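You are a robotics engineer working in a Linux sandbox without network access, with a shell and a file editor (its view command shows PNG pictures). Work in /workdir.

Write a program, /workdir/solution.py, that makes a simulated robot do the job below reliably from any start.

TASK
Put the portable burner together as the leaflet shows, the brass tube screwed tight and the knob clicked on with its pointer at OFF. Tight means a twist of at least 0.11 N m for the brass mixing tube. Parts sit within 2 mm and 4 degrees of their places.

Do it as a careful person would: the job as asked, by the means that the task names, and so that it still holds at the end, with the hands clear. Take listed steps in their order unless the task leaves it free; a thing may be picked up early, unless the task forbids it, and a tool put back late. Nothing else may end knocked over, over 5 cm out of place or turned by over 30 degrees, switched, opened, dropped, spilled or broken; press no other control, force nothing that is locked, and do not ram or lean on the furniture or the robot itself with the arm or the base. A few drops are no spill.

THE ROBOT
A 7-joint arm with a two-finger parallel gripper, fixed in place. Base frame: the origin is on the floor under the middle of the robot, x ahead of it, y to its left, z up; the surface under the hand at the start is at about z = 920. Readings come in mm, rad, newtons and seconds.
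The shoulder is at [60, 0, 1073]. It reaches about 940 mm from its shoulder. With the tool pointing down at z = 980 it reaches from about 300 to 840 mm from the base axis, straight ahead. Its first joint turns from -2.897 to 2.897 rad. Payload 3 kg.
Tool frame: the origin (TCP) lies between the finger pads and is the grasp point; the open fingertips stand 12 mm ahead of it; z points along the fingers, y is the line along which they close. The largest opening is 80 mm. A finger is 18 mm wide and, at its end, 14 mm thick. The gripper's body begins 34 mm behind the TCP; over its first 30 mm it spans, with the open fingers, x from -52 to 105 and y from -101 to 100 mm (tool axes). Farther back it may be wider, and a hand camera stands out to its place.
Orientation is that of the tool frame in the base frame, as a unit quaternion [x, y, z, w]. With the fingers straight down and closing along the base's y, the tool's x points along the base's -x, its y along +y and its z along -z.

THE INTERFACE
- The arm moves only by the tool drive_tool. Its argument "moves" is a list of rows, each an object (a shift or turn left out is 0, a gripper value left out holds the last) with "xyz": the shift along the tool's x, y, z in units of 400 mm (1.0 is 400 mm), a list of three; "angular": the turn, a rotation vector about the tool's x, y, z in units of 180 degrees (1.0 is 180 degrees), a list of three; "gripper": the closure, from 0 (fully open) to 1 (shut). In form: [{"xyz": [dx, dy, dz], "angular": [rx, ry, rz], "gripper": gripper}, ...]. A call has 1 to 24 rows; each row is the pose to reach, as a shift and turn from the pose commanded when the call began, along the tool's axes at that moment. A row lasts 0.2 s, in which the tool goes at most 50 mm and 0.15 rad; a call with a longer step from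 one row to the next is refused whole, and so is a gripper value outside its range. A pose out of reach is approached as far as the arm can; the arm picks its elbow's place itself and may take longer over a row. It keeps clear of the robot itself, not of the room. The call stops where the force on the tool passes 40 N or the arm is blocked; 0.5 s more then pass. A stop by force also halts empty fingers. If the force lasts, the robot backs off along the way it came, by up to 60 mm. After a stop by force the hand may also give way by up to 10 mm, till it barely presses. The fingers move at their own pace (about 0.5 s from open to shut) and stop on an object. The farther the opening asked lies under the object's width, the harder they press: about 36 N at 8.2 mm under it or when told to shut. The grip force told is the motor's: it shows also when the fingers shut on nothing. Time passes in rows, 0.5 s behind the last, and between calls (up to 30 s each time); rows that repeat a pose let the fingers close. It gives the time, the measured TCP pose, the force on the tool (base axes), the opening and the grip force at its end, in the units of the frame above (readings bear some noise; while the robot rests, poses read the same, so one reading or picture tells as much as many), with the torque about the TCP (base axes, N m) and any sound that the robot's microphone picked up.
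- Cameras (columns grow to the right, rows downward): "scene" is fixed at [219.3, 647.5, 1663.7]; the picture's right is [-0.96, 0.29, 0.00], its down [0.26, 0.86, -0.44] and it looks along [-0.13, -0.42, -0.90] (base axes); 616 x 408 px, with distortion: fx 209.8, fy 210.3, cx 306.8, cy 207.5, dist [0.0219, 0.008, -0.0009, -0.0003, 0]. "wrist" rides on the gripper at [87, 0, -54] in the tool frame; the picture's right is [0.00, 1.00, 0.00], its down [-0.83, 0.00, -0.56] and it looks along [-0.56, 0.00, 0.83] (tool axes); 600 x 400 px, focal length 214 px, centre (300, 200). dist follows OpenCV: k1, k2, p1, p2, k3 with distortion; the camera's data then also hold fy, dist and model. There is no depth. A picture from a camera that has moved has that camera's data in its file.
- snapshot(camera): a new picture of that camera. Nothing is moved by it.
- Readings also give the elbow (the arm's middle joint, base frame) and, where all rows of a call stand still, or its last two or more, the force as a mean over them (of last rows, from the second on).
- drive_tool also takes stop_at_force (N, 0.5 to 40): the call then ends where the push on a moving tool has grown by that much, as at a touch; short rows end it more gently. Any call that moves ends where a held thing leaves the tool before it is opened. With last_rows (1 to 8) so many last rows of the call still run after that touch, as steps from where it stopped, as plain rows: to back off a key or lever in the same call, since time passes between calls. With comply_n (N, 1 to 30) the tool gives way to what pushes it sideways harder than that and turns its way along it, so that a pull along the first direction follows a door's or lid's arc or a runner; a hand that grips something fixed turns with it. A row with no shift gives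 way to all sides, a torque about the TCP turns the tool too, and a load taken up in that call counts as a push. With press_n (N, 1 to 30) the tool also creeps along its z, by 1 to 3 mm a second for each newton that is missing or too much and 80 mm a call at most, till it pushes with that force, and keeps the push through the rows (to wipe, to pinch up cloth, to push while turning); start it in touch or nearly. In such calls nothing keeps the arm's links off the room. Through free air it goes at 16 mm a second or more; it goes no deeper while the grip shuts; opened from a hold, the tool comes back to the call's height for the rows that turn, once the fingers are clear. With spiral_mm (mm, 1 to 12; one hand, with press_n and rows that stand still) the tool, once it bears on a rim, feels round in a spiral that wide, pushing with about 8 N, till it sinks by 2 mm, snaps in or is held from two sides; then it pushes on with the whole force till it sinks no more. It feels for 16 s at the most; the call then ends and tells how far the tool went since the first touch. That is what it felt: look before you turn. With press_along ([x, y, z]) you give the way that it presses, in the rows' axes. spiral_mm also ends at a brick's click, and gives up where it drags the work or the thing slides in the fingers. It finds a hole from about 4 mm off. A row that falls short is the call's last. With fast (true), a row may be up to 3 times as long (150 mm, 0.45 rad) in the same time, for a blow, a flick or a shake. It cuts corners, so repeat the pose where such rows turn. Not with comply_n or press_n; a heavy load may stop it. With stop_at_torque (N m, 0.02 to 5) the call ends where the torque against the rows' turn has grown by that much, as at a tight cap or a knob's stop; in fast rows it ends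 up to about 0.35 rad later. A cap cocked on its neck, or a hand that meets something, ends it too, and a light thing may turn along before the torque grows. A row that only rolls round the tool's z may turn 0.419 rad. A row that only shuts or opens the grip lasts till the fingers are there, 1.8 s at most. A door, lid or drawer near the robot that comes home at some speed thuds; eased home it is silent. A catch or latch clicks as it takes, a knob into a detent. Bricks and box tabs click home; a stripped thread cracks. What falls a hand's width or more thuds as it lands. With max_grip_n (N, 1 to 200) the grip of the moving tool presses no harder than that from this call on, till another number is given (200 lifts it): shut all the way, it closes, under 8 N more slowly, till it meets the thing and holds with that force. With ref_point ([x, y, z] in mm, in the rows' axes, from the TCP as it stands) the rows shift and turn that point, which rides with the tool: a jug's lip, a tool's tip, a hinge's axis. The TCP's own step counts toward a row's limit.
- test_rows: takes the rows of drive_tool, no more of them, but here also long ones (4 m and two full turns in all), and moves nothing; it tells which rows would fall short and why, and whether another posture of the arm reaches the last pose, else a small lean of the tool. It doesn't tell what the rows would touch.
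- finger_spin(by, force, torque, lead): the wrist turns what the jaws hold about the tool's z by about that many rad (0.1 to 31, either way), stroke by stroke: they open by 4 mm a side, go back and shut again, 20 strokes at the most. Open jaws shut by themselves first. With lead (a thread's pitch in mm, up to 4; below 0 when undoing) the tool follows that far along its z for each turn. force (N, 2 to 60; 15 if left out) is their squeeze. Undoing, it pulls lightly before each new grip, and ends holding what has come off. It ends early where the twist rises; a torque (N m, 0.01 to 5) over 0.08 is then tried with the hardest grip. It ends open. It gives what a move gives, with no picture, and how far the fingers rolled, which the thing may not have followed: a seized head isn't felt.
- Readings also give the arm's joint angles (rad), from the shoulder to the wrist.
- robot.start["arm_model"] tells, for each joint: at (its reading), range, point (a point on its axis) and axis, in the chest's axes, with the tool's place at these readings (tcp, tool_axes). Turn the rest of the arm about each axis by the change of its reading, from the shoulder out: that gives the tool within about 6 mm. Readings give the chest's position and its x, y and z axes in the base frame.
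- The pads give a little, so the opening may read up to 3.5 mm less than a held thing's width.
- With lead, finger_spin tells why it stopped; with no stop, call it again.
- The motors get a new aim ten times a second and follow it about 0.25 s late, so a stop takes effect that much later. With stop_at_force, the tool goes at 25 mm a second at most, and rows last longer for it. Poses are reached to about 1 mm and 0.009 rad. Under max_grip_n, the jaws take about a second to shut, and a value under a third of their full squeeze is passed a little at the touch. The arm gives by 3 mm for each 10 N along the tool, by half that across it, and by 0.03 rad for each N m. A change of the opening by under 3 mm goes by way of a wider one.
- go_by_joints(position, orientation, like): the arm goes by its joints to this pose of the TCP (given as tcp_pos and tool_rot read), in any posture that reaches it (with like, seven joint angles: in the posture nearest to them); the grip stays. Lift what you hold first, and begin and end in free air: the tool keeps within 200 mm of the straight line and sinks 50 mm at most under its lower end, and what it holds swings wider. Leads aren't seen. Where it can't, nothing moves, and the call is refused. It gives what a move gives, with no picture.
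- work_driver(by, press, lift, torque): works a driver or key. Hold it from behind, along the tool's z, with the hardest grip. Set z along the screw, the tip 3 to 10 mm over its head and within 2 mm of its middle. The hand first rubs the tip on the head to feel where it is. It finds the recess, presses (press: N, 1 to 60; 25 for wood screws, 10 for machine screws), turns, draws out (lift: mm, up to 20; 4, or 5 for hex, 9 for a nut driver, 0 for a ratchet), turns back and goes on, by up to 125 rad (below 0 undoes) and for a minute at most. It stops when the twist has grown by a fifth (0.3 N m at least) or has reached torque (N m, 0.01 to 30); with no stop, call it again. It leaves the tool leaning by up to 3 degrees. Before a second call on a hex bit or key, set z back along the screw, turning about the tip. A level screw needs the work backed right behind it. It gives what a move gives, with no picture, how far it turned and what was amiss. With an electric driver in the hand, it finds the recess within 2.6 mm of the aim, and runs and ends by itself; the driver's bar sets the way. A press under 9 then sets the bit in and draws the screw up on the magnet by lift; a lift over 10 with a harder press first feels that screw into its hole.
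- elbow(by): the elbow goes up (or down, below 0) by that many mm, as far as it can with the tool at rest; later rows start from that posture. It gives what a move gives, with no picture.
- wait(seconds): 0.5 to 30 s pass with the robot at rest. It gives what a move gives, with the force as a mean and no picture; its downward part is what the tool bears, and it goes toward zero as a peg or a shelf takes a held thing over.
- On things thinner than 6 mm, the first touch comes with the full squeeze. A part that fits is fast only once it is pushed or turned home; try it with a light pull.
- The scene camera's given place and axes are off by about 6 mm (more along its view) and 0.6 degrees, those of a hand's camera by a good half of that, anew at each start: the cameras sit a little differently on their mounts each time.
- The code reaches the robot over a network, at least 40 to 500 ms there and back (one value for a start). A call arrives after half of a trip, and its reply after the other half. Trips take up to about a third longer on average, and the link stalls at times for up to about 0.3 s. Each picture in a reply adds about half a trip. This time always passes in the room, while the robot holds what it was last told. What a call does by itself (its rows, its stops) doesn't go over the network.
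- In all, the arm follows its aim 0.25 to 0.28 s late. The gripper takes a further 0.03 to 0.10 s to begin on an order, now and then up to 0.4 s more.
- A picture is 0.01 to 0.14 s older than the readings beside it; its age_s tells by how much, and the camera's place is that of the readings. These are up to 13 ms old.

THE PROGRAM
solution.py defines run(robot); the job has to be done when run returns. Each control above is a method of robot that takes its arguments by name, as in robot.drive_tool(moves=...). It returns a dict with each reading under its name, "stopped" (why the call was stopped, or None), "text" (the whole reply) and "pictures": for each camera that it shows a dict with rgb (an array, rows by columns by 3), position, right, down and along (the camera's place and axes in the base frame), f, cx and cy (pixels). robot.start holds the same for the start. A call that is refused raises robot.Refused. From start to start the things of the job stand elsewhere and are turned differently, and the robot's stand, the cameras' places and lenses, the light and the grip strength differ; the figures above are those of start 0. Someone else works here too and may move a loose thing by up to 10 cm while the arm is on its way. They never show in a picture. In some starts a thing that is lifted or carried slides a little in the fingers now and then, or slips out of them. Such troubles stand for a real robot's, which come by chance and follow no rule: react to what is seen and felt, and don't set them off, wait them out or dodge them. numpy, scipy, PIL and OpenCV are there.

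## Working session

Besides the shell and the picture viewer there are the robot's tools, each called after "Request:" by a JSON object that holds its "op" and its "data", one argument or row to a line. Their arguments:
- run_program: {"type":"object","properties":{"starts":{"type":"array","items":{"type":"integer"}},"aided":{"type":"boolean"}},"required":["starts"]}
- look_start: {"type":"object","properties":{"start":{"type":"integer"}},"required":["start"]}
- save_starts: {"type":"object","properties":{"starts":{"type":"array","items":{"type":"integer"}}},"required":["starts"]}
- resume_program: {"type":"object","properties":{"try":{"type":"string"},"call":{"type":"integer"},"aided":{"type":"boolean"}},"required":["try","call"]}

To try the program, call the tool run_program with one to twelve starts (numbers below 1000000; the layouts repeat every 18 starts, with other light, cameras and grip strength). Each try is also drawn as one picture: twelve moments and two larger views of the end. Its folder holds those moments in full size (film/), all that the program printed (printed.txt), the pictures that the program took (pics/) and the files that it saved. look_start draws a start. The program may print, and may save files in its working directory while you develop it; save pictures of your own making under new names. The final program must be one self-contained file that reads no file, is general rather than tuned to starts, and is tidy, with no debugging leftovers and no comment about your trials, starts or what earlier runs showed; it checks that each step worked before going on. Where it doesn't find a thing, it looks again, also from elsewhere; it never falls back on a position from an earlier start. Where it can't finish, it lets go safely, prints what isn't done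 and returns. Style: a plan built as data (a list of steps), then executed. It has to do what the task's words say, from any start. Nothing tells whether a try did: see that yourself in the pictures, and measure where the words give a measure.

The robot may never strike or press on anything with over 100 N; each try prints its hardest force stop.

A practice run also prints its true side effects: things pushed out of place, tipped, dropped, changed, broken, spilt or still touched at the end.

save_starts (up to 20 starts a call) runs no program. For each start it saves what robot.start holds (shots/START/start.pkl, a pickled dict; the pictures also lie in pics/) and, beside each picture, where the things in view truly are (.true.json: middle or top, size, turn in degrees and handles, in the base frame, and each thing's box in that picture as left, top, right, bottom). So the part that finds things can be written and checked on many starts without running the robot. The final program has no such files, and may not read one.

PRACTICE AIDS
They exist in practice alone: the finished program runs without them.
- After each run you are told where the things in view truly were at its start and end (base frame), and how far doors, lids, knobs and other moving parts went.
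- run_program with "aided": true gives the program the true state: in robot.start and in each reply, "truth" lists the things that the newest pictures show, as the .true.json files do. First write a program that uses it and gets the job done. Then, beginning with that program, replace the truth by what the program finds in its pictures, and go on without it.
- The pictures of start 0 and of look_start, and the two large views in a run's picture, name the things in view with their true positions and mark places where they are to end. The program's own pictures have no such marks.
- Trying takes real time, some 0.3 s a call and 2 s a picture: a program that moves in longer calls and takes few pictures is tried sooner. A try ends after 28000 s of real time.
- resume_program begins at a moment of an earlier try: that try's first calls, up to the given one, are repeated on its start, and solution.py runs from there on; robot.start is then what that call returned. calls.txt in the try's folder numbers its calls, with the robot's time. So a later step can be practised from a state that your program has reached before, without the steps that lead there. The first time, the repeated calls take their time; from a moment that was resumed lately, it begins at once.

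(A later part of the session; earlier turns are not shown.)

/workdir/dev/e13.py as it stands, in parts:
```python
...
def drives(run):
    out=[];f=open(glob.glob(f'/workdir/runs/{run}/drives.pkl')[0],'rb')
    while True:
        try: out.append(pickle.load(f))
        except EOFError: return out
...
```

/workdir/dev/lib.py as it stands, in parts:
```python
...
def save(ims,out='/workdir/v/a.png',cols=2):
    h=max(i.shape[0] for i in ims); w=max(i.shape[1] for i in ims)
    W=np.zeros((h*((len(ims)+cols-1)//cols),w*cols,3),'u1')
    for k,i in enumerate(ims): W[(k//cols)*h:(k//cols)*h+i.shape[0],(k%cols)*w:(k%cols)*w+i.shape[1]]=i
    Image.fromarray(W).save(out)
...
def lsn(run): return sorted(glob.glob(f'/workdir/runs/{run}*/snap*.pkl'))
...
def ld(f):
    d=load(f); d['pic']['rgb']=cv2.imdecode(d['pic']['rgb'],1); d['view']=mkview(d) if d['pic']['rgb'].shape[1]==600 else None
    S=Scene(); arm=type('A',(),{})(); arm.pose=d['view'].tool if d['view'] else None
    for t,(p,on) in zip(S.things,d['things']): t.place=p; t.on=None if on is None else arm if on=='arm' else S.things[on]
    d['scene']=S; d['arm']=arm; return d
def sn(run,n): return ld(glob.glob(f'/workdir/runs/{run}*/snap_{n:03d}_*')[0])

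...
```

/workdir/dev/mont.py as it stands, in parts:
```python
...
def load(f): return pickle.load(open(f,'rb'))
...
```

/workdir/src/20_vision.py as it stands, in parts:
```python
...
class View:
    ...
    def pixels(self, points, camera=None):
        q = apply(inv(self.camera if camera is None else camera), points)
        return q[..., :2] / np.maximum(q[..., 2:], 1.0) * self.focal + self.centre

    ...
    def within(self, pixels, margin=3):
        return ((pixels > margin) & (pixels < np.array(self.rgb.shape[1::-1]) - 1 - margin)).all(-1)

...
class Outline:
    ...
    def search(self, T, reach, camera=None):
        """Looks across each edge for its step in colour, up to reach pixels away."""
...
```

```bash
cd /workdir && echo "### 8"; awk '/===== cap ring/{f=1} /===== small burner cap/{f=0} f' runs/024_start8/log.txt | grep -v "travel<" | cut -c1-210 | head -120
```

```text
### 8
===== cap ring
 87 look approach<pick_up
    judge cap ring [465.5 570.2] moved 0.8 share 0.82/210 TRUE-me [-0.5 -0.2  0. ] yaw -174 tilt 0
    grasp cost 9.0 lean 0 wrist 39 width 21.2  cpu 29
 88  275.8 drive_ pick_up<fit_part n7  p=[503.  568.1 977. ] F=[-0.2  0.3 -0.4] gap=36.1 q3=0.5 
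 89 look pick_up<fit_part
    judge cap ring [465.2 570.1] moved 0.8 share 0.79/194 TRUE-me [-0.2 -0.1  0. ] yaw -174 tilt 0
 90  278.5 drive_ pick_up<fit_part n5  p=[502.3 573.5 958. ] F=[-0.2  1.   0.4] gap=36.1 q3=0.4 
 91  280.9 drive_ pick_up<fit_part n7 {'stop_at_force': 6} p=[504.5 571.8 940.4] F=[ 0.1 -0.5  0.1] gap=36.1 q3=0.4 
 92  282.3 drive_ settle<pick_up n2  p=[503.7 572.  940.4] F=[0.  0.5 0.9] gap=36.1 q3=0.4 
 93  283.8 drive_ settle<pick_up n2  p=[503.6 571.3 939.9] F=[ 0.2 -0.8  0.1] gap=36.1 q3=0.4 
 94  285.1 drive_ open_to<pick_up n1  p=[503.5 571.3 940.1] F=[-0.6 -0.8  0.7] gap=21.4 q3=0.4 
 95  287.4 drive_ draw_up<pick_up n6 {'stop_at_force': 12} p=[503.6 570.8 958.8] F=[ 0.   0.3 -2.3] gap=21.4 q3=0.4 
SETBACK ('stopped in row 12: the held thing left the tool',)
===== cap ring
 99 look look_at<find
    MOVED cap ring [465.0, 570.0, 927.0] -> [539.0, 258.0, 927.0] yaw 92.0 39.0 tilt 0
    search cap ring True [539.2 258.2] TRUE-me [-0.2 -0.2  0. ] yaw 159 tilt 0
101 look approach<pick_up
    judge cap ring [539.2 258.4] moved 0.2 share 0.92/209 TRUE-me [-0.2 -0.4  0. ] yaw 159 tilt 0
    grasp cost 9.1 lean 0 wrist 8 width 21.2  cpu 32
102  304.5 drive_ pick_up<fit_part n7  p=[514.8 288.5 978.4] F=[ 0.1 -0.9  0.4] gap=36.1 q3=0.4 
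103 look pick_up<fit_part
    judge cap ring [539.1 258.3] moved 0.2 share 0.92/194 TRUE-me [-0.1 -0.3  0. ] yaw 159 tilt 0
104  307.3 drive_ pick_up<fit_part n5  p=[515.2 287.7 958.7] F=[ 0.4  0.9 -0.3] gap=36.1 q3=0.4 
105  309.6 drive_ pick_up<fit_part n7 {'stop_at_force': 6} p=[515.6 286.8 940.3] F=[-0.5 -0.4 -0.3] gap=36.1 q3=0.3 
106  311.0 drive_ settle<pick_up n2  p=[514.6 287.5 939.1] F=[-0.1  0.  -0.2] gap=36.1 q3=0.3 
107  312.4 drive_ open_to<pick_up n1  p=[514.6 287.4 939.1] F=[ 0.1  0.8 -0.2] gap=21.4 q3=0.3 
108  314.6 drive_ draw_up<pick_up n6 {'stop_at_force': 12} p=[515.6 287.6 960. ] F=[-0.2  0.2 -3.3] gap=21.4 q3=0.4 
SETBACK ('stopped in row 6: the held thing left the tool',)
===== cap ring
112 look look_at<find
    MOVED cap ring [539.0, 258.0, 927.0] -> [563.0, 214.0, 951.0] yaw 39.0 40.0 tilt 38
    search cap ring False
114 look look_at<find
    search cap ring False
116 look look_at<find
    search cap ring False
118 look look_at<find
    search cap ring False
120 look look_at<find
    search cap ring False
122 look look_at<find
    search cap ring False
    FALLEN cap ring True tilts 1 [592.1  55.  993.8] r[-0.2 -0.1  8.8] TRUE-me [-29.1 159.  -90.8] yaw 31 tilt 38 cpu 47
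124 look approach<pick_up
    judge case [592.9  55.2] moved 0.3 share 0.98/200 TRUE-me [ 0.1 -0.5  0. ] yaw -0 tilt 0
    judge cap ring [592.1  55.1] moved 0.1 share 0.95/119 TRUE-me [-29.1 158.9 -90.8] yaw 31 tilt 38
    judge small burner crown [ 691.5 -121.2] moved 1.9 share 0.88/59 TRUE-me [0.5 0.2 0. ] yaw -167 tilt 0
    grasp cost 39.4 lean 0 wrist 41 width 21.2  cpu 52
125  366.8 drive_ pick_up<fit_part n4  p=[ 615.5   28.3 1055.5] F=[-0.4  0.6 -0.9] gap=24.9 q3=0.1 
126 look pick_up<fit_part
    judge cap ring [592.   55.1] moved 0.1 share 0.72/113 TRUE-me [-29.  158.9 -90.8] yaw 31 tilt 38
127  369.5 drive_ pick_up<fit_part n5  p=[ 620.7   27.3 1031.4] F=[ 0.4 -0.4  0.5] gap=24.9 q3=0.1 
128  371.9 drive_ pick_up<fit_part n7 {'stop_at_force': 6} p=[ 619.3   27.2 1012.4] F=[0.1 0.3 0.3] gap=24.9 q3=0.1 
129  373.3 drive_ settle<pick_up n2  p=[ 618.4   27.1 1013.2] F=[0.  0.2 0.5] gap=24.9 q3=0.1 
130  374.7 drive_ open_to<pick_up n1  p=[ 618.4   27.1 1013. ] F=[ 0.6 -0.2 -0.2] gap=19.9 q3=0.1 
131  377.0 drive_ draw_up<pick_up n6 {'stop_at_force': 12} p=[ 619.1   28.6 1031.6] F=[ 0.3 -0.5 -1.6] gap=19.9 q3=0.1 
134 look bring_over<set_down
    MOVED large burner crown [592.0, 55.0, 994.0] -> [592.0, 54.0, 1040.0] yaw -25.0 -27.0 tilt 0
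    hold [-0.3 38.2 19.1] lean [-0.3  0. ] fit 0.44/84/18 TRUE-me [ -29.6  159.  -136.6] yaw 178 tilt 38
    judge case [593.  55.] moved 0.4 share 0.97/166 TRUE-me [-0.  -0.3  0. ] yaw -0 tilt 0
135  384.5 drive_ set_down<fit_part n7 {'stop_at_force': 4} p=[ 618.    24.9 1036.9] F=[ 0.6  0.2 -1.2] gap=19.9 q3=0.1 
136  385.9 drive_ settle<set_down n2  p=[ 618.    25.  1036.4] F=[-0.1  0.5 -1.8] gap=19.9 q3=0.1 
137  387.2 drive_ settle<set_down n2  p=[ 618.2   24.9 1035.9] F=[ 0.3  0.5 -1.6] gap=19.9 q3=0.1 
138  390.9 drive_ set_down<fit_part n14 {'stop_at_force': 4} p=[ 618.8   25.8 1014.6] F=[-1.  -0.5 -1.3] gap=19.9 q3=0.1 stopped in row 14: the force on the tool changed by as much as was asked; the commanded p
139 look check_hold<set_down
    MOVED large burner crown [592.0, 54.0, 1040.0] -> [594.0, 54.0, 996.0] yaw -27.0 -27.0 tilt 1
    hold [-0.3 38.2 19.1] lean [-0.3  0. ] fit 0.82/73/1 TRUE-me [-30.9 159.1 -92.4] yaw 179 tilt 38
    miss [ 0.9 -0.1 -4.6] turn [ 0.1  0.2 -0.1]
    miss [ 0.9 -0.1 -4.6] turn [ 0.1  0.2 -0.1]
140  393.5 drive_ centre<fit_part n4 {'stop_at_force': 5} p=[ 618.9   25.8 1017. ] F=[-0.2  0.6 -2.1] gap=19.9 q3=0.1 
141  395.9 drive_ centre<fit_part n7 {'stop_at_force': 3} p=[ 617.6   26.  1013. ] F=[ 0.1 -0.3 -0.2] gap=19.9 q3=0.1 
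142 look centre<fit_part
    miss [-0.3 -0.1 -5.9] turn [ 0.1  0.1 -0.2]
143  398.4 drive_ open_to<let_go n1  p=[ 617.3   25.9 1012. ] F=[-0.3 -0.1  0. ] gap=23.1 q3=0.1 
144  401.0 drive_ withdraw<fit_part n8  p=[ 617.4   25.8 1053.5] F=[ 1.   0.5 -0.6] gap=23.1 q3=0.1 
145 look fit_part<advance
    judge case [592.6  55.1] moved 0.4 share 0.96/170 TRUE-me [ 0.3 -0.4  0. ] yaw -0 tilt 0
    SEATED cap ring [-0.6  0.4  0. ] r[0. 0. 0.] share 0.28/97 views 1 TRUE-me [-29.6 159.9 -97. ] yaw 179 tilt 38 cpu 54
147 look look_at<check_seats
    judge case [592.7  55.2] moved 0.1 share 0.90/400 TRUE-me [ 0.2 -0.5  0. ] yaw -0 tilt 0
    SEATED cap ring [ 4.1 -0.4  0. ] r[0. 0. 0.] share 0.36/243 views 2 TRUE-me [-29.7 159.8 -97. ] yaw 179 tilt 38 cpu 55
149 look look_at<check_seats
    judge case [592.7  55.1] moved 0.0 share 0.89/631 TRUE-me [ 0.2 -0.5  0. ] yaw -0 tilt 0
    SEATED cap ring [ 4.  -0.3  0. ] r[0. 0. 0.] share 0.41/373 views 3 TRUE-me [-29.7 159.9 -97. ] yaw 179 tilt 38 cpu 55
151 look look_at<check_seats
    judge case [592.7  55.1] moved 0.1 share 0.89/872 TRUE-me [ 0.3 -0.4  0. ] yaw -0 tilt 0
    SEATED cap ring [ 3.9 -0.4  0. ] r[ 0.  0. -0.] share 0.39/481 views 4 TRUE-me [-29.7 159.9 -97. ] yaw 179 tilt 38 cpu 56
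===== small burner crown
153 look approach<pick_up
    judge case [592.6  54.7] moved 0.3 share 0.81/113 TRUE-me [ 0.3 -0.1  0. ] yaw -1 tilt 0
    judge finger rest [ 604.  -223.8] moved 0.3 share 0.86/485 TRUE-me [-0.  -0.2  0. ] yaw -0 tilt 0
    judge small burner crown [ 692.1 -121.8] moved 1.3 share 0.93/55 TRUE-me [-0.1  0.8  0. ] yaw -167 tilt 0
    grasp cost 12.5 lean 15 wrist -13 width 33.6  cpu 57
154  424.4 drive_ pick_up<fit_part n6  p=[ 695.3 -126.1  992.3] F=[-0.4 -0.5  0.4] gap=47.8 q3=0.1 
155 look pick_up<fit_part
    judge small burner crown [ 691.9 -121.4] moved 1.6 share 0.96/57 TRUE-me [0.1 0.4 0. ] yaw -167 tilt 0
156  427.1 drive_ pick_up<fit_part n5  p=[ 693.8 -123.3  972.7] F=[-0.5 -0.5  0.7] gap=47.8 q3=0.1 
157  429.6 drive_ pick_up<fit_part n7 {'stop_at_force': 6} p=[ 695.1 -122.3  952.5] F=[0.  0.  0.4] gap=47.8 q3=0.1 
158  431.0 drive_ open_to<pick_up n1  p=[ 695.  -122.6  952.4] F=[-0.4  0.7  0.5] gap=33.4 q3=0.1 
159  433.3 drive_ draw_up<pick_up n6 {'stop_at_force': 12} p=[ 694.8 -122.8  971.2] F=[ 0.4 -0.3 -1.5] gap=33.7 q3=0.1 
162 look bring_over<set_down
    hold [-5.1  0.  32.2] lean [14.7  0. ] TRUE-me [-0.1  0.1 -0.3] yaw 126 tilt 0
    judge case [592.4  55.3] moved 0.3 share 0.94/232 TRUE-me [ 0.5 -0.6  0. ] yaw -0 tilt 0
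163  442.4 drive_ set_down<fit_part n7 {'stop_at_force': 4} p=[ 596.2   56.5 1048.3] F=[ 0.4 -0.1 -2.2] gap=33.1 q3=0.3 
164  443.8 drive_ settle<set_down n2  p=[ 595.1   57.3 1048.3] F=[ 0.6  0.2 -2. ] gap=33.1 q3=0.3 
165  447.2 drive_ set_down<fit_part n14 {'stop_at_force': 4} p=[ 595.8   57.4 1030.6] F=[ 0.1 -0.4  0.6] gap=33.1 q3=0.3 stopped in row 11: the force on the tool changed by as much as was asked; the commanded p
    miss [ 0.9 -0.2  0.2] turn [ 0.1  0.4 -0. ]
166  448.6 drive_ open_to<let_go n1  p=[ 594.8   56.1 1030.6] F=[0.3 0.5 0.1] gap=41.3 q3=0.3 
167  450.9 drive_ withdraw<fit_part n7  p=[ 594.7   57.7 1071.7] F=[-1.  -0.6 -0.8] gap=41.3 q3=0.3 
168 look fit_part<advance
    MOVED small burner crown [590.0, 55.0, 1051.0] -> [593.0, 55.0, 1012.0] yaw 172.0 172.0 tilt 0
    judge case [592.9  55.3] moved 0.4 share 0.92/247 TRUE-me [ 0.1 -0.6  0. ] yaw -0 tilt 0
    SEATED small burner crown [ 0.6 -1.   0. ] r[ 0.  0. -0.] share 0.58/48 views 1 TRUE-me [ 0.1 -0.3  0. ] yaw 126 tilt 0 cpu 58
```

```bash
cd /workdir && echo "### 3"; awk '/===== small burner crown/{f=1} f' runs/024_start3/log.txt | grep -E "SETB|MOVED|FALLEN|search|grasp|open_to|judge small|hold" | cut -c1-200 | head -60; echo "### 41";  awk '/SETBACK/{f=1} f' runs/024_start41/log.txt | grep -E "SETB|MOVED|FALLEN|grasp|open_to|hold" | cut -c1-200 | head -30; grep -B4 SETBACK runs/024_start41/log.txt | cut -c1-220
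```

```text
### 3
    judge small burner crown [633.3 163.6] moved 0.6 share 0.88/57 TRUE-me [-0.3  0.4  0. ] yaw -67 tilt 0
    judge small burner cap [457.8 147.1] moved 0.6 share 0.44/39 TRUE-me [ 0.2 -0.1  0. ] yaw 68 tilt 0
    grasp cost 8.0 lean 0 wrist 40 width 33.6  cpu 33
    judge small burner crown [633.3 164.1] moved 1.0 share 0.93/83 TRUE-me [-0.3 -0.1  0. ] yaw -67 tilt 0
122  282.6 drive_ open_to<pick_up n1  p=[633.6 163.4 950.8] F=[-0.2  0.   0.4] gap=33.0 q3=0.1 
SETBACK ('stopped in row 6: the held thing left the tool',)
    MOVED small burner crown [633.0, 164.0, 934.0] -> [688.0, 149.0, 937.0] yaw -116.0 -95.0 tilt 90
    search small burner crown True [689.2 148.6] TRUE-me [-1.2  0.4 -7. ] yaw -151 tilt 90
    judge small burner crown [690.3 147.5] moved 1.5 share 0.31/58 TRUE-me [-2.3  1.5 -7. ] yaw -151 tilt 90
    search small burner crown True [688.9 148.2] TRUE-me [-0.9  0.8 -7. ] yaw -151 tilt 90
    judge small burner crown [689.7 146.6] moved 1.8 share 0.41/58 TRUE-me [-1.7  2.4 -7. ] yaw -151 tilt 90
    grasp cost 9.3 lean 5 wrist 63 width 33.6  cpu 39
    judge small burner crown [688.9 147.7] moved 0.5 share 0.43/83 TRUE-me [-0.9  1.3 -7. ] yaw -151 tilt 90
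137  310.4 drive_ open_to<pick_up n1  p=[688.4 147.1 951.9] F=[-0.1  0.4 -0.2] gap=27.7 q3=0.1 
138  311.4 drive_ open_to<pick_up n1  p=[688.4 147.  951.8] F=[0.  0.2 0.5] gap=47.6 q3=0.1 
SETBACK ("the fingers didn't close on it",)
    MOVED small burner crown [688.0, 149.0, 937.0] -> [684.0, 129.0, 937.0] yaw -95.0 75.0 tilt 90
    search small burner crown True [684.8 128.5] TRUE-me [-0.8  0.5 -5. ] yaw 19 tilt 90
    judge small burner crown [685.  128.5] moved 0.2 share 0.53/59 TRUE-me [-1.   0.5 -5. ] yaw 19 tilt 90
    grasp cost 8.5 lean 0 wrist -1 width 33.6  cpu 42
    judge small burner crown [686.9 128. ] moved 2.1 share 0.45/83 TRUE-me [-2.9  1.  -5. ] yaw 19 tilt 90
148  327.2 drive_ open_to<pick_up n1  p=[687.5 127.8 953.5] F=[-1.  -0.2  3.7] gap=31.5 q3=0.0 
SETBACK ('stopped in row 12: the held thing left the tool',)
    MOVED small burner crown [684.0, 129.0, 937.0] -> [523.0, 262.0, 936.0] yaw 75.0 -46.0 tilt 90
    search small burner crown False
    search small burner crown False
    search small burner crown True [525.5 264.2] TRUE-me [-2.5 -2.2 -4. ] yaw -125 tilt 90
    judge small burner crown [522.3 262.3] moved 3.8 share 0.56/59 TRUE-me [ 0.7 -0.3 -4. ] yaw -125 tilt 90
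    judge small burner cap [457.3 146.5] moved 0.8 share 0.70/63 TRUE-me [0.7 0.5 0. ] yaw 68 tilt 0
    grasp cost 13.2 lean 15 wrist 99 width 33.6  cpu 47
    judge small burner crown [523.7 263.2] moved 2.1 share 0.36/83 TRUE-me [-0.7 -1.2 -4. ] yaw -125 tilt 90
164  356.6 drive_ open_to<pick_up n1  p=[526.  260.7 952.4] F=[0.1 0.1 0.5] gap=28.0 q3=0.2 
165  357.6 drive_ open_to<pick_up n1  p=[525.9 260.7 952.3] F=[ 0.1 -0.3  0.2] gap=47.7 q3=0.2 
SETBACK ("the fingers didn't close on it",)
    search small burner crown False
    search small burner crown True [524.9 262.2] TRUE-me [-0.9  0.8 -4. ] yaw -130 tilt 90
    judge small burner crown [523.9 262.9] moved 1.3 share 0.61/57 TRUE-me [ 0.1  0.1 -4. ] yaw -130 tilt 90
    judge small burner cap [457.1 146.5] moved 0.8 share 0.73/63 TRUE-me [0.9 0.5 0. ] yaw 68 tilt 0
    grasp cost 13.2 lean 15 wrist 99 width 33.6  cpu 51
    judge small burner crown [525.9 260.4] moved 2.0 share 0.61/83 TRUE-me [-1.9  2.6 -4. ] yaw -130 tilt 90
179  380.9 drive_ open_to<pick_up n1  p=[527.6 257.5 952.8] F=[-0.1  0.2  0.3] gap=27.8 q3=0.2 
180  381.9 drive_ open_to<pick_up n1  p=[527.6 257.6 952.9] F=[-0.6 -0.1  0.1] gap=47.8 q3=0.2 
SETBACK ("the fingers didn't close on it",)
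    search small burner crown False
    search small burner crown False
    search small burner crown True [522.5 263.9] TRUE-me [ 0.5 -0.9 -4. ] yaw -130 tilt 90
    judge small burner crown [520.7 266.3] moved 3.0 share 0.58/38 TRUE-me [ 2.3 -3.3 -4. ] yaw -130 tilt 90
    judge small burner cap [457.6 146.9] moved 0.6 share 0.92/63 TRUE-me [0.4 0.1 0. ] yaw 68 tilt 0
    grasp cost 16.8 lean 20 wrist -71 width 33.6  cpu 56
    judge small burner crown [521.7 264.9] moved 1.3 share 0.25/36 TRUE-me [ 1.3 -1.9 -4. ] yaw -130 tilt 90
SETBACK ('it is not where it was',)
    search small burner crown True [524.4 260.9] TRUE-me [-1.4  2.1 -4. ] yaw -130 tilt 90
    judge small burner crown [523.2 263.3] moved 2.7 share 0.61/41 TRUE-me [-0.2 -0.3 -4. ] yaw -130 tilt 90
    judge small burner cap [457.6 147.3] moved 0.4 share 0.92/63 TRUE-me [ 0.4 -0.3  0. ] yaw 68 tilt 0
    grasp cost 14.5 lean 20 wrist -75 width 33.6  cpu 58
    judge small burner crown [523.9 261.4] moved 0.7 share 0.24/38 TRUE-me [-0.9  1.6 -4. ] yaw -130 tilt 90
SETBACK ('it is not where it was',)
    search small burner crown True [523.8 261. ] TRUE-me [-0.8  2.  -4. ] yaw -130 tilt 90
    judge small burner crown [524.6 260.9] moved 0.8 share 0.50/56 TRUE-me [-1.6  2.1 -4. ] yaw -130 tilt 90
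    judge small burner cap [457.5 146.7] moved 0.6 share 0.78/64 TRUE-me [0.5 0.3 0. ] yaw 68 tilt 0
### 41
SETBACK ('stopped in row 6: the held thing left the tool',)
    FALLEN wok support finger False tilts 1  cpu 50
    FALLEN wok support finger False tilts 16  cpu 134
    FALLEN wok support finger False tilts 1  cpu 160
    FALLEN wok support finger False tilts 1  cpu 174
    FALLEN wok support finger False tilts 1  cpu 188
    FALLEN wok support finger False tilts 1  cpu 204
    FALLEN wok support finger False tilts 1  cpu 219
    FALLEN wok support finger False tilts 1  cpu 233
    FALLEN wok support finger False tilts 1  cpu 249
    FALLEN wok support finger False tilts 1  cpu 263
    FALLEN wok support finger False tilts 16  cpu 365
    FALLEN wok support finger False tilts 16  cpu 421
    FALLEN wok support finger False tilts 16  cpu 471
    FALLEN wok support finger False tilts 16  cpu 573
    FALLEN wok support finger False tilts 16  cpu 650
    FALLEN wok support finger False tilts 16  cpu 703
    FALLEN wok support finger False tilts 16  cpu 750
    FALLEN wok support finger False tilts 16  cpu 794
152  368.1 drive_ settle<pick_up n2  p=[ 734.2 -191.1 1001.8] F=[ 0.7  0.1 -0.7] gap=21.8 q3=0.1 
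153  369.2 drive_ open_to<pick_up n1  p=[ 734.3 -191.1 1002. ] F=[-0.4 -0.4 -0.1] gap=7.8 q3=0.1 
154  371.3 drive_ draw_up<pick_up n6 {'stop_at_force': 12} p=[ 733.9 -191.8 1022.6] F=[-0.7  0.3 -2.3] gap=7.8 q3=0.1 
155  373.6 drive_ travel<bring_over n6  p=[ 732.8 -191.8 1140.5] F=[ 0.  -1.  -0.8] gap=0.0 q3=0.1 stopped in row 6: the held thing left the tool; the commanded pose is now the measured one
SETBACK ('stopped in row 6: the held thing left the tool',)
```

```bash
cd /workdir && python3 - <<'E'
import glob,re,pickle,collections
import numpy as np
for f in sorted(glob.glob('runs/0[12][89024]*/log.txt')):
    part=None; prev=''
    for l in open(f):
        if l.startswith('====='): part=l[6:].strip()
        m=re.search(r'^    hold .*TRUE-me \[(.*?)\] yaw (\S+) tilt (\S+)',l)
        if m and 'bring_over' in prev:
            d=np.array(m[1].split(),float)
            if 2.2<np.linalg.norm(d)<30 or 2<float(m[3])<30: print(f[5:-8],part,d,m[2],m[3],re.findall('fit \S+',l))
        if 'MOVED' not in l: prev=l
C=collections.Counter()
for f in sorted(glob.glob('runs/0*/drives.pkl')):
    F=open(f,'rb')
    while True:
        try: n,k,r=pickle.load(F)
        except Exception: break
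        if 'spiral_mm' in k: print(f[5:-11], r.get('the tool went since the first touch'), r['stopped'])
E
```

```text
018_start36 wok support finger [-5.   4.2  1.7] 0 0 ['fit 0.89/37/1']
018_start36 wok support finger [-3.1  3.2 -1.2] 0 4 ['fit 0.95/40/1']
018_start36 wok support finger [-2.7  2.3 -1.4] 0 4 ['fit 0.95/41/1']
018_start36 wok support finger [ 0.1  3.  -1.6] 0 5 ['fit 1.00/42/1']
018_start36 wok support finger [-4.7  3.9  0.2] 0 1 ['fit 0.91/43/1']
018_start36 wok support finger [-3.9  3.7 -0.3] 0 1 ['fit 0.90/40/1']
018_start36 wok support finger [ -4.    3.7 -11.9] -0 11 ['fit 0.97/38/1']
018_start36 wok support finger [ -2.8   3.1 -10.2] 0 10 ['fit 1.00/37/1']
018_start36 wok support finger [ -0.2   2.9 -11.2] -0 11 ['fit 0.98/41/1']
018_start40 drip ring [ 0.6 -0.1 -2.6] -146 1 ['fit 0.84/146/18']
018_start40 small burner crown [ 0.4 -1.6  1.6] -7 1 ['fit 0.61/38/1']
018_start40 small burner cap [ 0.1 -0.8 -2.6] -124 0 ['fit 1.00/7/18']
018_start41 drip ring [-0.3 -0.2 -3.1] -169 1 ['fit 0.76/144/1']
018_start43 wok support finger [-4.4  3.1  2.1] 0 0 ['fit 0.97/33/1']
018_start43 wok support finger [-2.4  2.  -1.7] 0 4 ['fit 0.94/36/1']
018_start44 wok support finger [-2.2  3.2  2.7] 0 0 ['fit 1.00/34/1']
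018_start45 drip ring [ 0.4  0.1 -2.5] -168 1 ['fit 0.84/144/18']
018_start48 drip ring [ 0.5  0.1 -2.4] -169 1 ['fit 0.77/145/1']
018_start48 wok support finger [-4.1  1.   3. ] 0 0 ['fit 0.94/36/1']
018_start49 wok support finger [-2.1  2.4  2.4] -0 0 ['fit 1.00/34/1']
018_start49 wok support finger [5.8 5.1 4.3] -0 0 ['fit 1.00/20/18']
018_start49 wok support finger [ 1.8  1.5 -1.2] 0 7 ['fit 1.00/15/18']
018_start49 wok support finger [ 1.9  1.2 -1.1] -0 7 ['fit 1.00/15/18']
018_start49 wok support finger [ 0.3 -0.  -1.4] -0 8 ['fit 0.95/37/1']
018_start49 wok support finger [1.6 2.  2.7] 0 0 ['fit 1.00/21/18']
018_start51 drip ring [ 0.   0.  -2.3] -169 1 ['fit 0.84/143/1']
018_start51 cap ring [ 0.2  0.5 -2.6] 146 2 ['fit 0.95/76/1']
018_start51 small burner cap [ 0.2 -2.5  1.6] 144 1 ['fit 0.85/20/18']
018_start51 small burner cap [ 0.4 -2.5 -0.1] 145 9 ['fit 0.96/23/18']
018_start51 wok support finger [-3.3  0.6  2.1] 0 0 ['fit 1.00/34/1']
018_start51 wok support finger [-2.9  0.7  0.3] 0 2 ['fit 0.93/43/1']
019_start39 drip ring [-0.8  0.3 -2.2] -61 1 ['fit 0.86/127/18']
019_start39 small burner crown [-0.9 -1.1 -0.7] -171 5 []
019_start39 small burner crown [-0.5 -0.1 -1.5] -169 5 []
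019_start39 small burner crown [-0.8 -0.3 -1.3] -166 5 []
019_start39 small burner crown [-0.8 -0.9 -1.3] -165 5 []
019_start41 small burner crown [ 0.4  0.6 -1.3] -86 5 []
019_start41 small burner crown [ 0.3 -0.1 -1.2] -90 5 []
019_start41 small burner crown [-0.1 -0.1 -2.1] -95 5 []
019_start41 small burner crown [ 0.5  0.2 -1.6] -101 5 []
019_start41 small burner crown [-0.   0.2 -1.8] -102 5 []
019_start41 small burner crown [ 0.1 -0.1 -1.5] -108 5 []
019_start41 small burner crown [-0.  -0.6 -1.5] -106 5 []
019_start50 small burner crown [-1.1  0.4 -1.2] 173 5 []
019_start50 small burner crown [-1.2 -0.6 -1.4] 173 5 []
019_start50 small burner crown [-1.2 -0.1 -1.1] 172 5 []
019_start50 small burner crown [-0.8 -0.8 -1.6] 170 6 []
019_start51 drip ring [ 0.4  0.6 -2.2] -169 1 ['fit 0.84/131/1']
019_start57 drip ring [-0.9  0.2 -2.2] -62 1 ['fit 0.89/136/18']
019_start58 drip ring [-0.3 -0.6 -2.1] -147 0 ['fit 0.79/130/18']
019_start58 small burner crown [-0.8 -1.8 -1.9] -7 5 []
019_start58 small burner crown [-0.6 -1.5 -1.8] -8 6 []
019_start58 small burner crown [-0.9 -2.4 -1.3] -10 6 []
019_start58 small burner crown [-0.1 -1.2 -2.4] -11 6 []
019_start58 small burner crown [-0.2 -1.6 -1.2] -12 6 []
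019_start58 small burner crown [-0.7 -0.7 -2.1] -14 6 []
019_start58 small burner crown [ 0.3 -1.2 -2.4] -15 5 []
019_start59 drip ring [ -1.2  -0.8 -13.1] -169 3 ['fit 0.48/141/18']
019_start59 small burner crown [-0.1  0.1 -0.7] -86 5 []
019_start59 small burner crown [ 0.4 -0.2 -1.2] -85 5 []
019_start59 small burner crown [ 0.4  0.8 -1.5] -81 5 []
019_start59 small burner crown [-0.8 -0.5 -1.8] -79 7 []
019_start59 small burner crown [ 0.1  0.4 -1.9] -75 5 []
019_start59 small burner crown [-0.7  0.  -1.5] -75 5 []
019_start59 small burner crown [ 1.   0.6 -1.6] -80 6 []
019_start61 cap ring [-0.1  0.8 -2.3] 114 1 ['fit 1.00/68/1']
019_start61 small burner crown [-0.5 -0.3 -1.9] 143 5 []
019_start61 small burner crown [-0.6 -0.6 -2.1] 136 6 []
019_start61 small burner crown [-0.7 -0.2 -2.3] 141 5 []
019_start61 small burner crown [-1.7 -0.8 -2. ] 138 5 []
019_start61 small burner crown [-1.4 -0.8 -2.1] 137 5 []
019_start61 small burner crown [-1.2 -0.5 -2.3] 136 5 []
019_start61 small burner crown [-1.  -0.7 -1.7] 135 5 []
019_start63 small burner crown [-0.3 -0.4 -2.5] 44 5 []
019_start63 small burner crown [ 0.5  0.1 -2.2] 45 5 []
019_start63 small burner crown [ 0.5  0.2 -2. ] 44 5 []
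019_start63 small burner crown [ 0.3 -0.4 -1.1] 44 5 []
019_start71 drip ring [ 0.1 -0.  -2.4] -163 1 ['fit 0.88/145/1']
019_start71 small burner crown [-1.   0.1 -2.5] 53 5 []
019_start71 small burner crown [-1.1  0.1 -2.3] 46 6 []
019_start71 small burner crown [-1.2 -0.4 -1.6] 45 6 []
019_start71 small burner crown [-1.1 -0.5 -1.9] 40 5 []
019_start71 small burner crown [-1.   0.3 -1.2] 36 5 []
019_start71 small burner crown [-0.8 -0.4 -1.6] 37 5 []
019_start71 small burner crown [-0.3 -0.8 -1.2] 38 5 []
019_start8 small burner crown [-0.4  0.4 -3.5] -106 2 []
019_start8 small burner crown [-0.8 -0.5 -2.9] -105 2 []
019_start8 small burner crown [-0.   0.4 -2.8] -105 1 []
019_start8 small burner crown [-0.9 -0.6 -0.8] -78 5 []
019_start8 small burner crown [-0.1 -0.4 -1.3] -76 5 []
019_start8 small burner crown [-1.  -0.5 -1. ] -76 4 []
019_start8 small burner crown [-0.6 -0.3 -1.5] -76 5 []
019_start8 small burner crown [-1.2 -1.3 -1. ] -76 5 []
020_start41 drip ring [ 1.  0. -2.] -168 1 ['fit 0.85/150/1']
020_start50 drip ring [-0.2  0.2 -2.2] -94 1 ['fit 0.86/152/1']
020_start50 wok support finger [ -2.   -0.5 -22.5] -0 3 []
020_start50 wok support finger [ -2.   -0.1 -23. ] -0 3 []
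020_start50 wok support finger [ -1.   -1.8 -22.7] 0 3 []
020_start58 drip ring [-0.4 -0.2 -2.3] -153 1 ['fit 0.86/139/18']
020_start59 drip ring [ 0.4  0.3 -2.8] -168 1 ['fit 0.83/150/1']
020_start62 small burner cap [-0.3 -0.3 -4.6] -168 1 []
020_start64 drip ring [ 0.7  0.7 -2.6] -166 1 ['fit 0.84/150/1']
020_start66 drip ring [ 0.8  0.4 -2.7] -166 1 ['fit 0.86/153/1']
020_start67 drip ring [-0.4 -0.6 -2.4] -77 1 ['fit 0.84/150/1']
022_start0 cap ring [ 0.2  0.4 -2.8] 159 1 ['fit 0.90/97/1']
022_start1 drip ring [ 1.   1.7 -2.9] -152 1 ['fit 0.63/142/1']
022_start10 drip ring [-0.3  0.1 -2.6] -166 1 ['fit 0.83/145/1']
022_start17 drip ring [ 0.5 -0.8 -2.2] -155 1 ['fit 0.87/141/1']
022_start2 wok support finger [ 0.5 -0.  -3.9] 1 3 ['fit 0.57/96/1']
022_start21 wok support finger [ 2.6 -0.1  0.2] 1 1 ['fit 0.61/120/1']
022_start3 drip ring [-0.5  0.6 -2.6] -64 1 ['fit 0.87/146/1']
022_start3 wok support finger [ 2.5 -0.3 -1.4] 1 2 ['fit 0.61/121/1']
022_start4 drip ring [-0.2  0.8 -2.6] -150 1 ['fit 0.63/145/1']
022_start5 drip ring [-0.3 -0.1 -2.2] -168 1 ['fit 0.85/143/1']
022_start7 brass mixing tube [-1.9 -1.3  0.2] -146 0 []
024_start21 drip ring [ 0.2  1.6 -2.7] -62 1 ['fit 0.56/144/1']
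024_start4 brass mixing tube [-0.4 -1.6 -5.5] 105 0 []
024_start4 brass mixing tube [ 0.3 -0.6 -6.3] 105 1 []
024_start4 brass mixing tube [-0.8  2.2 -6.2] 86 1 []
024_start4 brass mixing tube [ 0.2  0.2 -7. ] 76 7 []
024_start4 brass mixing tube [-1.3  1.8 -4.9] 75 0 []
024_start41 drip ring [ 0.5  0.6 -2.8] -168 1 ['fit 0.82/141/1']
024_start59 drip ring [ 0.7 -0.1 -2.8] -168 1 ['fit 0.81/144/1']
024_start59 small burner cap [ 0.9  0.2 -5.7] -169 0 []
024_start6 drip ring [ 0.6 -1.  -2.5] -164 1 ['fit 0.84/141/18']
024_start62 drip ring [-0.5  0.1 -2.9] -166 1 ['fit 0.80/154/1']
024_start63 drip ring [-0.1 -0.3 -2.4] -164 1 ['fit 0.82/142/18']
024_start63 small burner crown [ 0.1  0.2 -3.4] 44 0 []
017_start1 [0.0, 0.8, -4.4] stopped in row 3: it sank and bears again, or is held from two sides; the commanded pose is now the measured one
017_start1 [1.2, 0.1, -0.1] None
017_start1 [-2.1, 3.9, 0.1] stopped in row 3: it sank and bears again, or is held from two sides; the commanded pose is now the measured one
017_start1 [-2.4, -2.1, 0.2] stopped in row 3: it sank and bears again, or is held from two sides; the commanded pose is now the measured one
017_start10 [-1.1, -2.1, 0.0] None
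017_start10 [0.7, -1.4, 0.1] stopped in row 3: it sank and bears again, or is held from two sides; the commanded pose is now the measured one
017_start10 [1.0, 1.0, -0.3] None
017_start10 [-0.5, -0.6, 0.0] stopped in row 3: it sank and bears again, or is held from two sides; the commanded pose is now the measured one
017_start10 [1.3, 0.9, -0.2] None
017_start10 [0.9, -0.8, -0.1] None
017_start10 [-0.4, -1.5, -0.1] None
017_start10 [-0.5, -3.0, 0.1] None
017_start10 [-0.6, -4.4, 0.4] None
017_start10 [0.0, -1.1, 0.0] stopped in row 3: it sank and bears again, or is held from two sides; the commanded pose is now the measured one
017_start10 [0.6, -0.3, -0.2] None
017_start10 [-0.6, -1.8, 0.0] None
017_start10 [0.8, 0.7, -0.1] None
017_start10 [1.7, -1.8, 0.0] None
017_start10 [-0.5, 0.3, 0.0] None
017_start11 [-0.9, -1.1, -0.1] None
017_start11 [0.3, -0.3, -0.1] stopped in row 3: it sank and bears again, or is held from two sides; the commanded pose is now the measured one
017_start11 [0.6, -1.4, -0.2] None
017_start11 [-1.7, -3.8, -0.1] None
017_start11 [-0.2, -0.9, 0.0] None
017_start11 [-1.4, -2.1, 0.0] None
017_start11 [-0.9, -0.6, 0.1] stopped in row 3: it sank and bears again, or is held from two sides; the commanded pose is now the measured one
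017_start11 [-2.7, -2.5, 0.1] stopped in row 3: it sank and bears again, or is held from two sides; the commanded pose is now the measured one
017_start11 [0.6, -1.8, 0.0] None
017_start11 [-0.1, -1.5, 0.0] stopped in row 3: it sank and bears again, or is held from two sides; the commanded pose is now the measured one
017_start11 [-1.6, -3.9, -0.1] None
017_start11 [-0.9, -2.1, 0.0] stopped in row 3: it sank and bears again, or is held from two sides; the commanded pose is now the measured one
017_start11 [-1.7, -4.4, -0.3] None
017_start11 [-0.9, -1.3, 0.0] stopped in row 3: it sank and bears again, or is held from two sides; the commanded pose is now the measured one
017_start11 [-0.8, -0.2, 0.1] stopped in row 3: it sank and bears again, or is held from two sides; the commanded pose is now the measured one
017_start2 [0.1, 0.3, -4.5] stopped in row 3: it sank and bears again, or is held from two sides; the commanded pose is now the measured one
017_start2 [-1.1, 0.2, -2.5] stopped in row 3: it sank and bears again, or is held from two sides; the commanded pose is now the measured one
017_start2 [-0.9, 0.1, 0.0] stopped in row 3: it sank and bears again, or is held from two sides; the commanded pose is now the measured one
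017_start2 [-3.8, -4.5, -0.1] None
017_start2 [-2.0, -6.9, -0.2] None
017_start2 [1.6, 2.0, 0.0] stopped in row 3: it sank and bears again, or is held from two sides; the commanded pose is now the measured one
017_start2 [-2.2, -2.0, 0.2] stopped in row 3: it sank and bears again, or is held from two sides; the commanded pose is now the measured one
017_start2 [0.0, -1.3, 0.0] stopped in row 3: it sank and bears again, or is held from two sides; the commanded pose is now the measured one
017_start2 [-1.2, -4.5, -0.4] None
017_start2 [-0.5, -1.4, -0.1] stopped in row 3: it sank and bears again, or is held from two sides; the commanded pose is now the measured one
017_start2 [-0.7, -1.1, -0.2] None
017_start2 [-0.4, -1.2, -0.1] stopped in row 3: it sank and bears again, or is held from two sides; the commanded pose is now the measured one
017_start2 [-0.8, -0.8, 0.0] stopped in row 3: it sank and bears again, or is held from two sides; the commanded pose is now the measured one
017_start2 [-1.5, -2.0, 0.0] stopped in row 3: it sank and bears again, or is held from two sides; the commanded pose is now the measured one
017_start2 [-0.7, -4.4, -0.2] stopped in row 3: it sank and bears again, or is held from two sides; the commanded pose is now the measured one
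017_start2 [0.6, 0.7, -0.2] stopped in row 3: it sank and bears again, or is held from two sides; the commanded pose is now the measured one
017_start8 [-2.3, -4.4, -7.4] stopped in row 3: it sank and bears again, or is held from two sides; the commanded pose is now the measured one
017_start8 [-2.2, 0.9, -12.4] stopped in row 3: it sank and bears again, or is held from two sides; the commanded pose is now the measured one
017_start8 [0.2, -0.6, -12.4] stopped in row 3: it sank and bears again, or is held from two sides; the commanded pose is now the measured one
018_start36 [-0.1, -1.1, -0.4] None
018_start36 [-2.4, -0.5, 0.1] None
018_start36 [1.1, 3.1, 0.2] stopped in row 3: it sank and bears again, or is held from two sides; the commanded pose is now the measured one
018_start36 [1.1, 0.0, -11.5] stopped in row 3: it sank and bears again, or is held from two sides; the commanded pose is now the measured one
018_start36 [0.1, 2.2, -0.3] None
018_start36 [2.6, -2.5, -12.5] stopped in row 3: it sank and bears again, or is held from two sides; the commanded pose is now the measured one
018_start36 [-1.8, -0.2, 0.1] None
018_start36 [-1.3, 0.9, -10.8] stopped in row 3: it sank and bears again, or is held from two sides; the commanded pose is now the measured one
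018_start36 [-3.2, 0.7, -11.3] stopped in row 3: it sank and bears again, or is held from two sides; the commanded pose is now the measured one
018_start36 [-0.7, 1.7, -10.3] stopped in row 3: it sank and bears again, or is held from two sides; the commanded pose is now the measured one
018_start36 [-0.5, 0.3, -0.3] None
018_start43 [-1.6, -0.6, -12.9] stopped in row 3: it sank and bears again, or is held from two sides; the commanded pose is now the measured one
018_start43 [0.0, 3.1, -0.1] stopped in row 3: it sank and bears again, or is held from two sides; the commanded pose is now the measured one
018_start43 [2.9, -3.9, -11.5] stopped in row 3: it sank and bears again, or is held from two sides; the commanded pose is now the measured one
018_start44 [2.0, -0.6, -12.2] stopped in row 3: it sank and bears again, or is held from two sides; the commanded pose is now the measured one
018_start45 [-0.1, 2.0, -5.9] stopped in row 3: it sank and bears again, or is held from two sides; the commanded pose is now the measured one
018_start45 [-2.0, 0.9, -12.3] stopped in row 3: it sank and bears again, or is held from two sides; the commanded pose is now the measured one
018_start48 [2.1, 0.5, -11.7] stopped in row 3: it sank and bears again, or is held from two sides; the commanded pose is now the measured one
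018_start49 [0.7, -1.0, -11.9] stopped in row 3: it sank and bears again, or is held from two sides; the commanded pose is now the measured one
018_start49 [1.6, 2.1, 0.2] None
018_start49 [-0.3, 1.1, 0.0] None
018_start49 [1.0, 2.1, 0.1] None
018_start49 [0.7, -2.9, -10.8] stopped in row 3: it sank and bears again, or is held from two sides; the commanded pose is now the measured one
018_start49 [-2.2, -3.0, -11.9] stopped in row 3: it sank and bears again, or is held from two sides; the commanded pose is now the measured one
018_start51 [0.3, -1.1, -0.6] None
018_start51 [-1.2, -1.6, -0.5] None
018_start51 [3.2, 1.3, -12.4] stopped in row 3: it sank and bears again, or is held from two sides; the commanded pose is now the measured one
019_start39 [0.0, 0.0, 0.0] stopped in row 3: it sank and bears again, or is held from two sides; the commanded pose is now the measured one
019_start39 [-0.6, 0.0, -12.1] stopped in row 3: it sank and bears again, or is held from two sides; the commanded pose is now the measured one
019_start61 [-1.7, -0.8, -0.5] stopped in row 3: it sank and bears again, or is held from two sides; the commanded pose is now the measured one
019_start63 [-1.3, -1.6, -7.7] stopped in row 3: it sank and bears again, or is held from two sides; the commanded pose is now the measured one
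019_start63 [-1.5, -0.2, -7.8] stopped in row 3: it sank and bears again, or is held from two sides; the commanded pose is now the measured one
019_start8 [-1.5, 1.7, -0.2] stopped in row 3: it sank and bears again, or is held from two sides; the commanded pose is now the measured one
019_start8 [-1.0, 0.1, -0.2] stopped in row 3: it sank and bears again, or is held from two sides; the commanded pose is now the measured one
020_start59 [3.1, 1.0, -0.1] stopped in row 3: it sank and bears again, or is held from two sides; the commanded pose is now the measured one
020_start62 [-0.6, 0.5, -0.6] None
020_start62 [-0.8, -0.7, -13.0] stopped in row 3: it sank and bears again, or is held from two sides; the commanded pose is now the measured one
020_start67 [0.6, -2.9, 0.3] None
020_start67 [-0.9, -0.6, -12.6] stopped in row 3: it sank and bears again, or is held from two sides; the commanded pose is now the measured one
022_start2 [1.3, 1.1, -11.9] stopped in row 3: it sank and bears again, or is held from two sides; the commanded pose is now the measured one
022_start21 [1.2, 0.1, -0.8] None
022_start4 [1.0, 1.9, -0.8] None
022_start5 [-5.1, -2.1, -0.3] None
023_start11 [0.1, -0.7, -1.1] stopped in row 3: it sank and bears again, or is held from two sides; the commanded pose is now the measured one
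024_start21 [0.0, -7.0, -0.4] None
024_start4 [0.0, 0.0, 0.0] stopped in row 3: it sank and bears again, or is held from two sides; the commanded pose is now the measured one
024_start4 [0.0, -0.1, 0.0] stopped in row 3: it sank and bears again, or is held from two sides; the commanded pose is now the measured one
024_start4 [-0.3, -1.4, -5.5] stopped in row 3: it sank and bears again, or is held from two sides; the commanded pose is now the measured one
024_start4 [0.3, -1.5, -0.7] stopped in row 3: it sank and bears again, or is held from two sides; the commanded pose is now the measured one
024_start4 [0.0, 0.0, -0.1] stopped in row 3: it sank and bears again, or is held from two sides; the commanded pose is now the measured one
024_start59 [-0.6, 0.2, -4.6] stopped in row 3: it sank and bears again, or is held from two sides; the commanded pose is now the measured one
024_start59 [-1.4, 0.5, -2.2] None
024_start59 [-1.5, -0.4, -12.9] stopped in row 3: it sank and bears again, or is held from two sides; the commanded pose is now the measured one
024_start6 [-0.2, -1.3, -12.7] stopped in row 3: it sank and bears again, or is held from two sides; the commanded pose is now the measured one
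024_start62 [-1.3, 1.0, -12.8] stopped in row 3: it sank and bears again, or is held from two sides; the commanded pose is now the measured one
024_start63 [-1.0, 0.8, 0.1] stopped in row 3: it sank and bears again, or is held from two sides; the commanded pose is now the measured one<stdin>:10: SyntaxWarning: invalid escape sequence '\S'
```

```bash
cd /workdir && python3 - <<'E'
import glob,re
import numpy as np
for f in sorted(glob.glob('runs/0[12][89024]*/log.txt')):
    L=open(f).read().split('\n'); part=None
    for i,l in enumerate(L):
        if l.startswith('====='): part=l[6:].strip()
        if 'left the tool' in l and not l.startswith('SETB'):
            p=re.search(r'p=\[(.*?)\]',l)[1]
            mv=next((m for m in L[i:i+14] if 'MOVED' in m and part[:8] in m),'')
            print(f[5:-8],part,'t',l.split()[1],l.split()[3][:12],p.split(),mv.split('->')[-1][:60])
E
```

```text
018_start41 large burner crown t 246.9 travel<bring ['587.8', '53.6', '1063.7']  [593.0, 188.0, 932.0] yaw -76.0 -93.0 tilt 0
018_start50 cap ring t 332.0 travel<bring ['395.6', '586.5', '1039.5'] 
018_start50 cap ring t 368.0 travel<bring ['421.7', '273.4', '1046.2']  [448.0, 439.0, 927.0] yaw 5.0 -8.0 tilt 0
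018_start51 cap ring t 289.2 travel<bring ['355.5', '436.7', '1053.']  [267.0, 549.0, 927.0] yaw -94.0 -122.0 tilt 0
018_start51 small burner crown t 365.3 travel<bring ['449.7', '424.7', '1092.2']  [560.0, 460.0, 934.0] yaw -23.0 -7.0 tilt 0
019_start51 gas knob t 673.2 travel<bring ['442.6', '283.8', '1116.9']  [546.0, 234.0, 931.0] yaw 42.0 -8.0 tilt 0
019_start63 small burner cap t 764.4 travel<bring ['768.2', '-288.9', '1064.1'] 
019_start8 small burner crown t 457.9 travel<bring ['694.8', '-121.8', '1089.7']  [714.0, -254.0, 934.0] yaw 99.0 -146.0 tilt 0
020_start41 cap ring t 340.8 travel<bring ['581.2', '543.3', '1039.2']  [592.0, 535.0, 927.0] yaw 145.0 154.0 tilt 0
020_start50 wok support finger t 660.4 travel<bring ['528.7', '100.', '1090.9'] 
020_start50 wok support finger t 981.7 travel<bring ['386.2', '409.9', '967.2'] 
020_start59 cap ring t 339.4 draw_up<pick ['579.8', '541.7', '958.7'] 
020_start62 small burner cap t 415.0 travel<bring ['471.8', '-335.9', '1041.6'] 
020_start64 large burner crown t 277.2 travel<bring ['321.3', '450.1', '1067.2']  [211.0, 554.0, 932.0] yaw 157.0 143.0 tilt 0
020_start8 drip ring t 263.1 travel<bring ['421.6', '297.1', '1065.4']  [403.0, 303.0, 928.0] yaw -90.0 -91.0 tilt 0
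020_start8 cap ring t 443.1 travel<bring ['617.3', '28.3', '1053.4']  [591.0, 59.0, 1013.0] yaw 92.0 38.0 tilt 0
022_start0 cap ring t 760.3 travel<bring ['579.6', '-78.2', '1037.3'] 
022_start21 LAY 1 t 464.7 travel<bring ['646.9', '314.3', '1014.3'] 
022_start3 LAY 3 t 891.3 draw_up<pick ['14.2', '697.8', '1002.9'] 
022_start4 cap ring t 379.8 travel<bring ['274.3', '605.8', '1051.6']  [181.0, 746.0, 927.0] yaw -143.0 -152.0 tilt 0
022_start4 LAY 2 t 805.5 travel<bring ['159.7', '615.3', '1138.5'] 
022_start4 ARM HOLD t 1046.8 travel<bring ['83.3', '662.5', '1040.2'] 
022_start4 gas knob t 1299.3 travel<bring ['176.1', '589.3', '1111.3']  [184.0, 609.0, 931.0] yaw 138.0 -35.0 tilt 0
022_start6 small burner cap t 441.7 travel<bring ['637.1', '-19.5', '1071.5']  [711.0, -165.0, 927.0] yaw 153.0 146.0 tilt 0
022_start6 LAY 1 t 549.9 travel<bring ['578.8', '-65.3', '1090.1'] 
022_start9 LAY 3 t 904.4 travel<bring ['586.9', '124.7', '1117.1'] 
024_start3 small burner crown t 287.1 travel<bring ['635.', '164.6', '1064.9']  [688.0, 149.0, 937.0] yaw -116.0 -95.0 tilt 90
024_start3 small burner crown t 334.1 travel<bring ['448.', '340.7', '1072.1']  [523.0, 262.0, 936.0] yaw 75.0 -46.0 tilt 90
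024_start41 wok support finger t 373.6 travel<bring ['732.8', '-191.8', '1140.5'] 
024_start50 wok support finger t 418.5 travel<bring ['577.6', '-200.4', '1140.2'] 
024_start59 small burner cap t 309.9 travel<bring ['594.2', '-208.4', '1041.6'] 
024_start62 small burner crown t 285.9 travel<bring ['695.9', '-122.4', '1065.3']  [691.0, -110.0, 934.0] yaw 99.0 104.0 tilt 0
024_start63 large burner crown t 217.6 travel<bring ['553.8', '240.2', '1066.4']  [569.0, 396.0, 932.0] yaw -98.0 -102.0 tilt 0
024_start7 gas knob t 515.6 travel<bring ['438.3', '-177.6', '1115.8']  [452.0, -244.0, 931.0] yaw 123.0 110.0 tilt 0
024_start8 cap ring t 292.9 travel<bring ['573.5', '224.6', '1054.6']  [539.0, 258.0, 927.0] yaw 92.0 39.0 tilt 0
024_start8 cap ring t 319.0 travel<bring ['545.6', '161.4', '1051.1']  [563.0, 214.0, 951.0] yaw 39.0 40.0 tilt 38
```

```bash
cd /workdir && export OMP_NUM_THREADS=1 OPENBLAS_NUM_THREADS=1 && cat > dev/e31.py <<'E'
exec(open('/workdir/dev/lib.py').read())
def crop(v,p,r=45,s=300):
    c=v.pixels(np.array(p,float)).astype(int); r=int(r*v.focal/np.linalg.norm(v.eye-p))
    im=cv2.getRectSubPix(v.rgb,(2*r,2*r),tuple(map(float,c))); return cv2.resize((255*(im/255)**.75).astype('u1'),(s,s),interpolation=cv2.INTER_CUBIC)
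ims=[]
for f in lsn('024_start3'):
    n=int(f.split('snap_')[1][:3])
    if 115<n<162:
        d=ld(f); t=[t for t in d['truth'] if t['name']=='small burner crown']
        if t and d['view'].within(d['view'].pixels(np.array(t[0]['centre']))): ims.append(crop(d['view'],t[0]['centre'],32,230)); print(n,f[-25:],t[0]['centre'],t[0]['yaw'],t[0]['tilt'])
ims=ims[:12]
for r,ns in (('024_start4',(17,19,27,39)),('024_start41',(157,159))):
  for n in ns:
    try: d=sn(r,n)
    except IndexError: print('no',n); continue
    t=[t for t in d['truth'] if t['name']=='brass mixing tube'][0]['centre'] if '41' not in r else (730,-225,950)
    ims.append(crop(d['view'],t,25 if '41' not in r else 90,230))
print([t for t in d['truth'] if 'wok' in t['name'] and t['tilt']>5])
save(ims,cols=6)
E
python3 dev/e31.py; ls runs/024_start41/snap* | sed -n 36,44p
```

```text
117 _117_pick_up-fit_part.pkl [633.0, 164.0, 934.0] -116.0 0
126 snap_126_look_at-find.pkl [688.0, 149.0, 937.0] -95.0 90
128 _128_approach-pick_up.pkl [688.0, 149.0, 937.0] -95.0 90
130 snap_130_look_at-find.pkl [688.0, 149.0, 937.0] -95.0 90
132 _132_approach-pick_up.pkl [688.0, 149.0, 937.0] -95.0 90
134 _134_pick_up-fit_part.pkl [688.0, 149.0, 937.0] -95.0 90
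141 snap_141_look_at-find.pkl [684.0, 129.0, 937.0] 75.0 90
143 _143_approach-pick_up.pkl [684.0, 129.0, 937.0] 75.0 90
145 _145_pick_up-fit_part.pkl [684.0, 129.0, 937.0] 75.0 90
153 snap_153_look_at-find.pkl [523.0, 262.0, 936.0] -46.0 90
155 snap_155_look_at-find.pkl [523.0, 262.0, 936.0] -46.0 90
157 snap_157_look_at-find.pkl [523.0, 262.0, 936.0] -46.0 90
159 _159_approach-pick_up.pkl [523.0, 262.0, 936.0] -46.0 90
161 _161_pick_up-fit_part.pkl [523.0, 262.0, 936.0] -46.0 90
[{'name': 'wok support finger', 'centre': [730.0, -225.0, 950.0], 'size': [71.0, 8.0, 84.0], 'yaw': 83.0, 'tilt': 51, 'foot_top_z': [896.0, 1004.0]}]
runs/024_start41/snap_127_fit_part-advance.pkl
runs/024_start41/snap_129_approach-pick_up.pkl
runs/024_start41/snap_131_pick_up-fit_part.pkl
runs/024_start41/snap_138_bring_over-set_down.pkl
runs/024_start41/snap_144_look_at-check_seats.pkl
runs/024_start41/snap_146_approach-pick_up.pkl
runs/024_start41/snap_148_pick_up-fit_part.pkl
runs/024_start41/snap_157_look_at-find.pkl
runs/024_start41/snap_159_look_at-find.pkl
```

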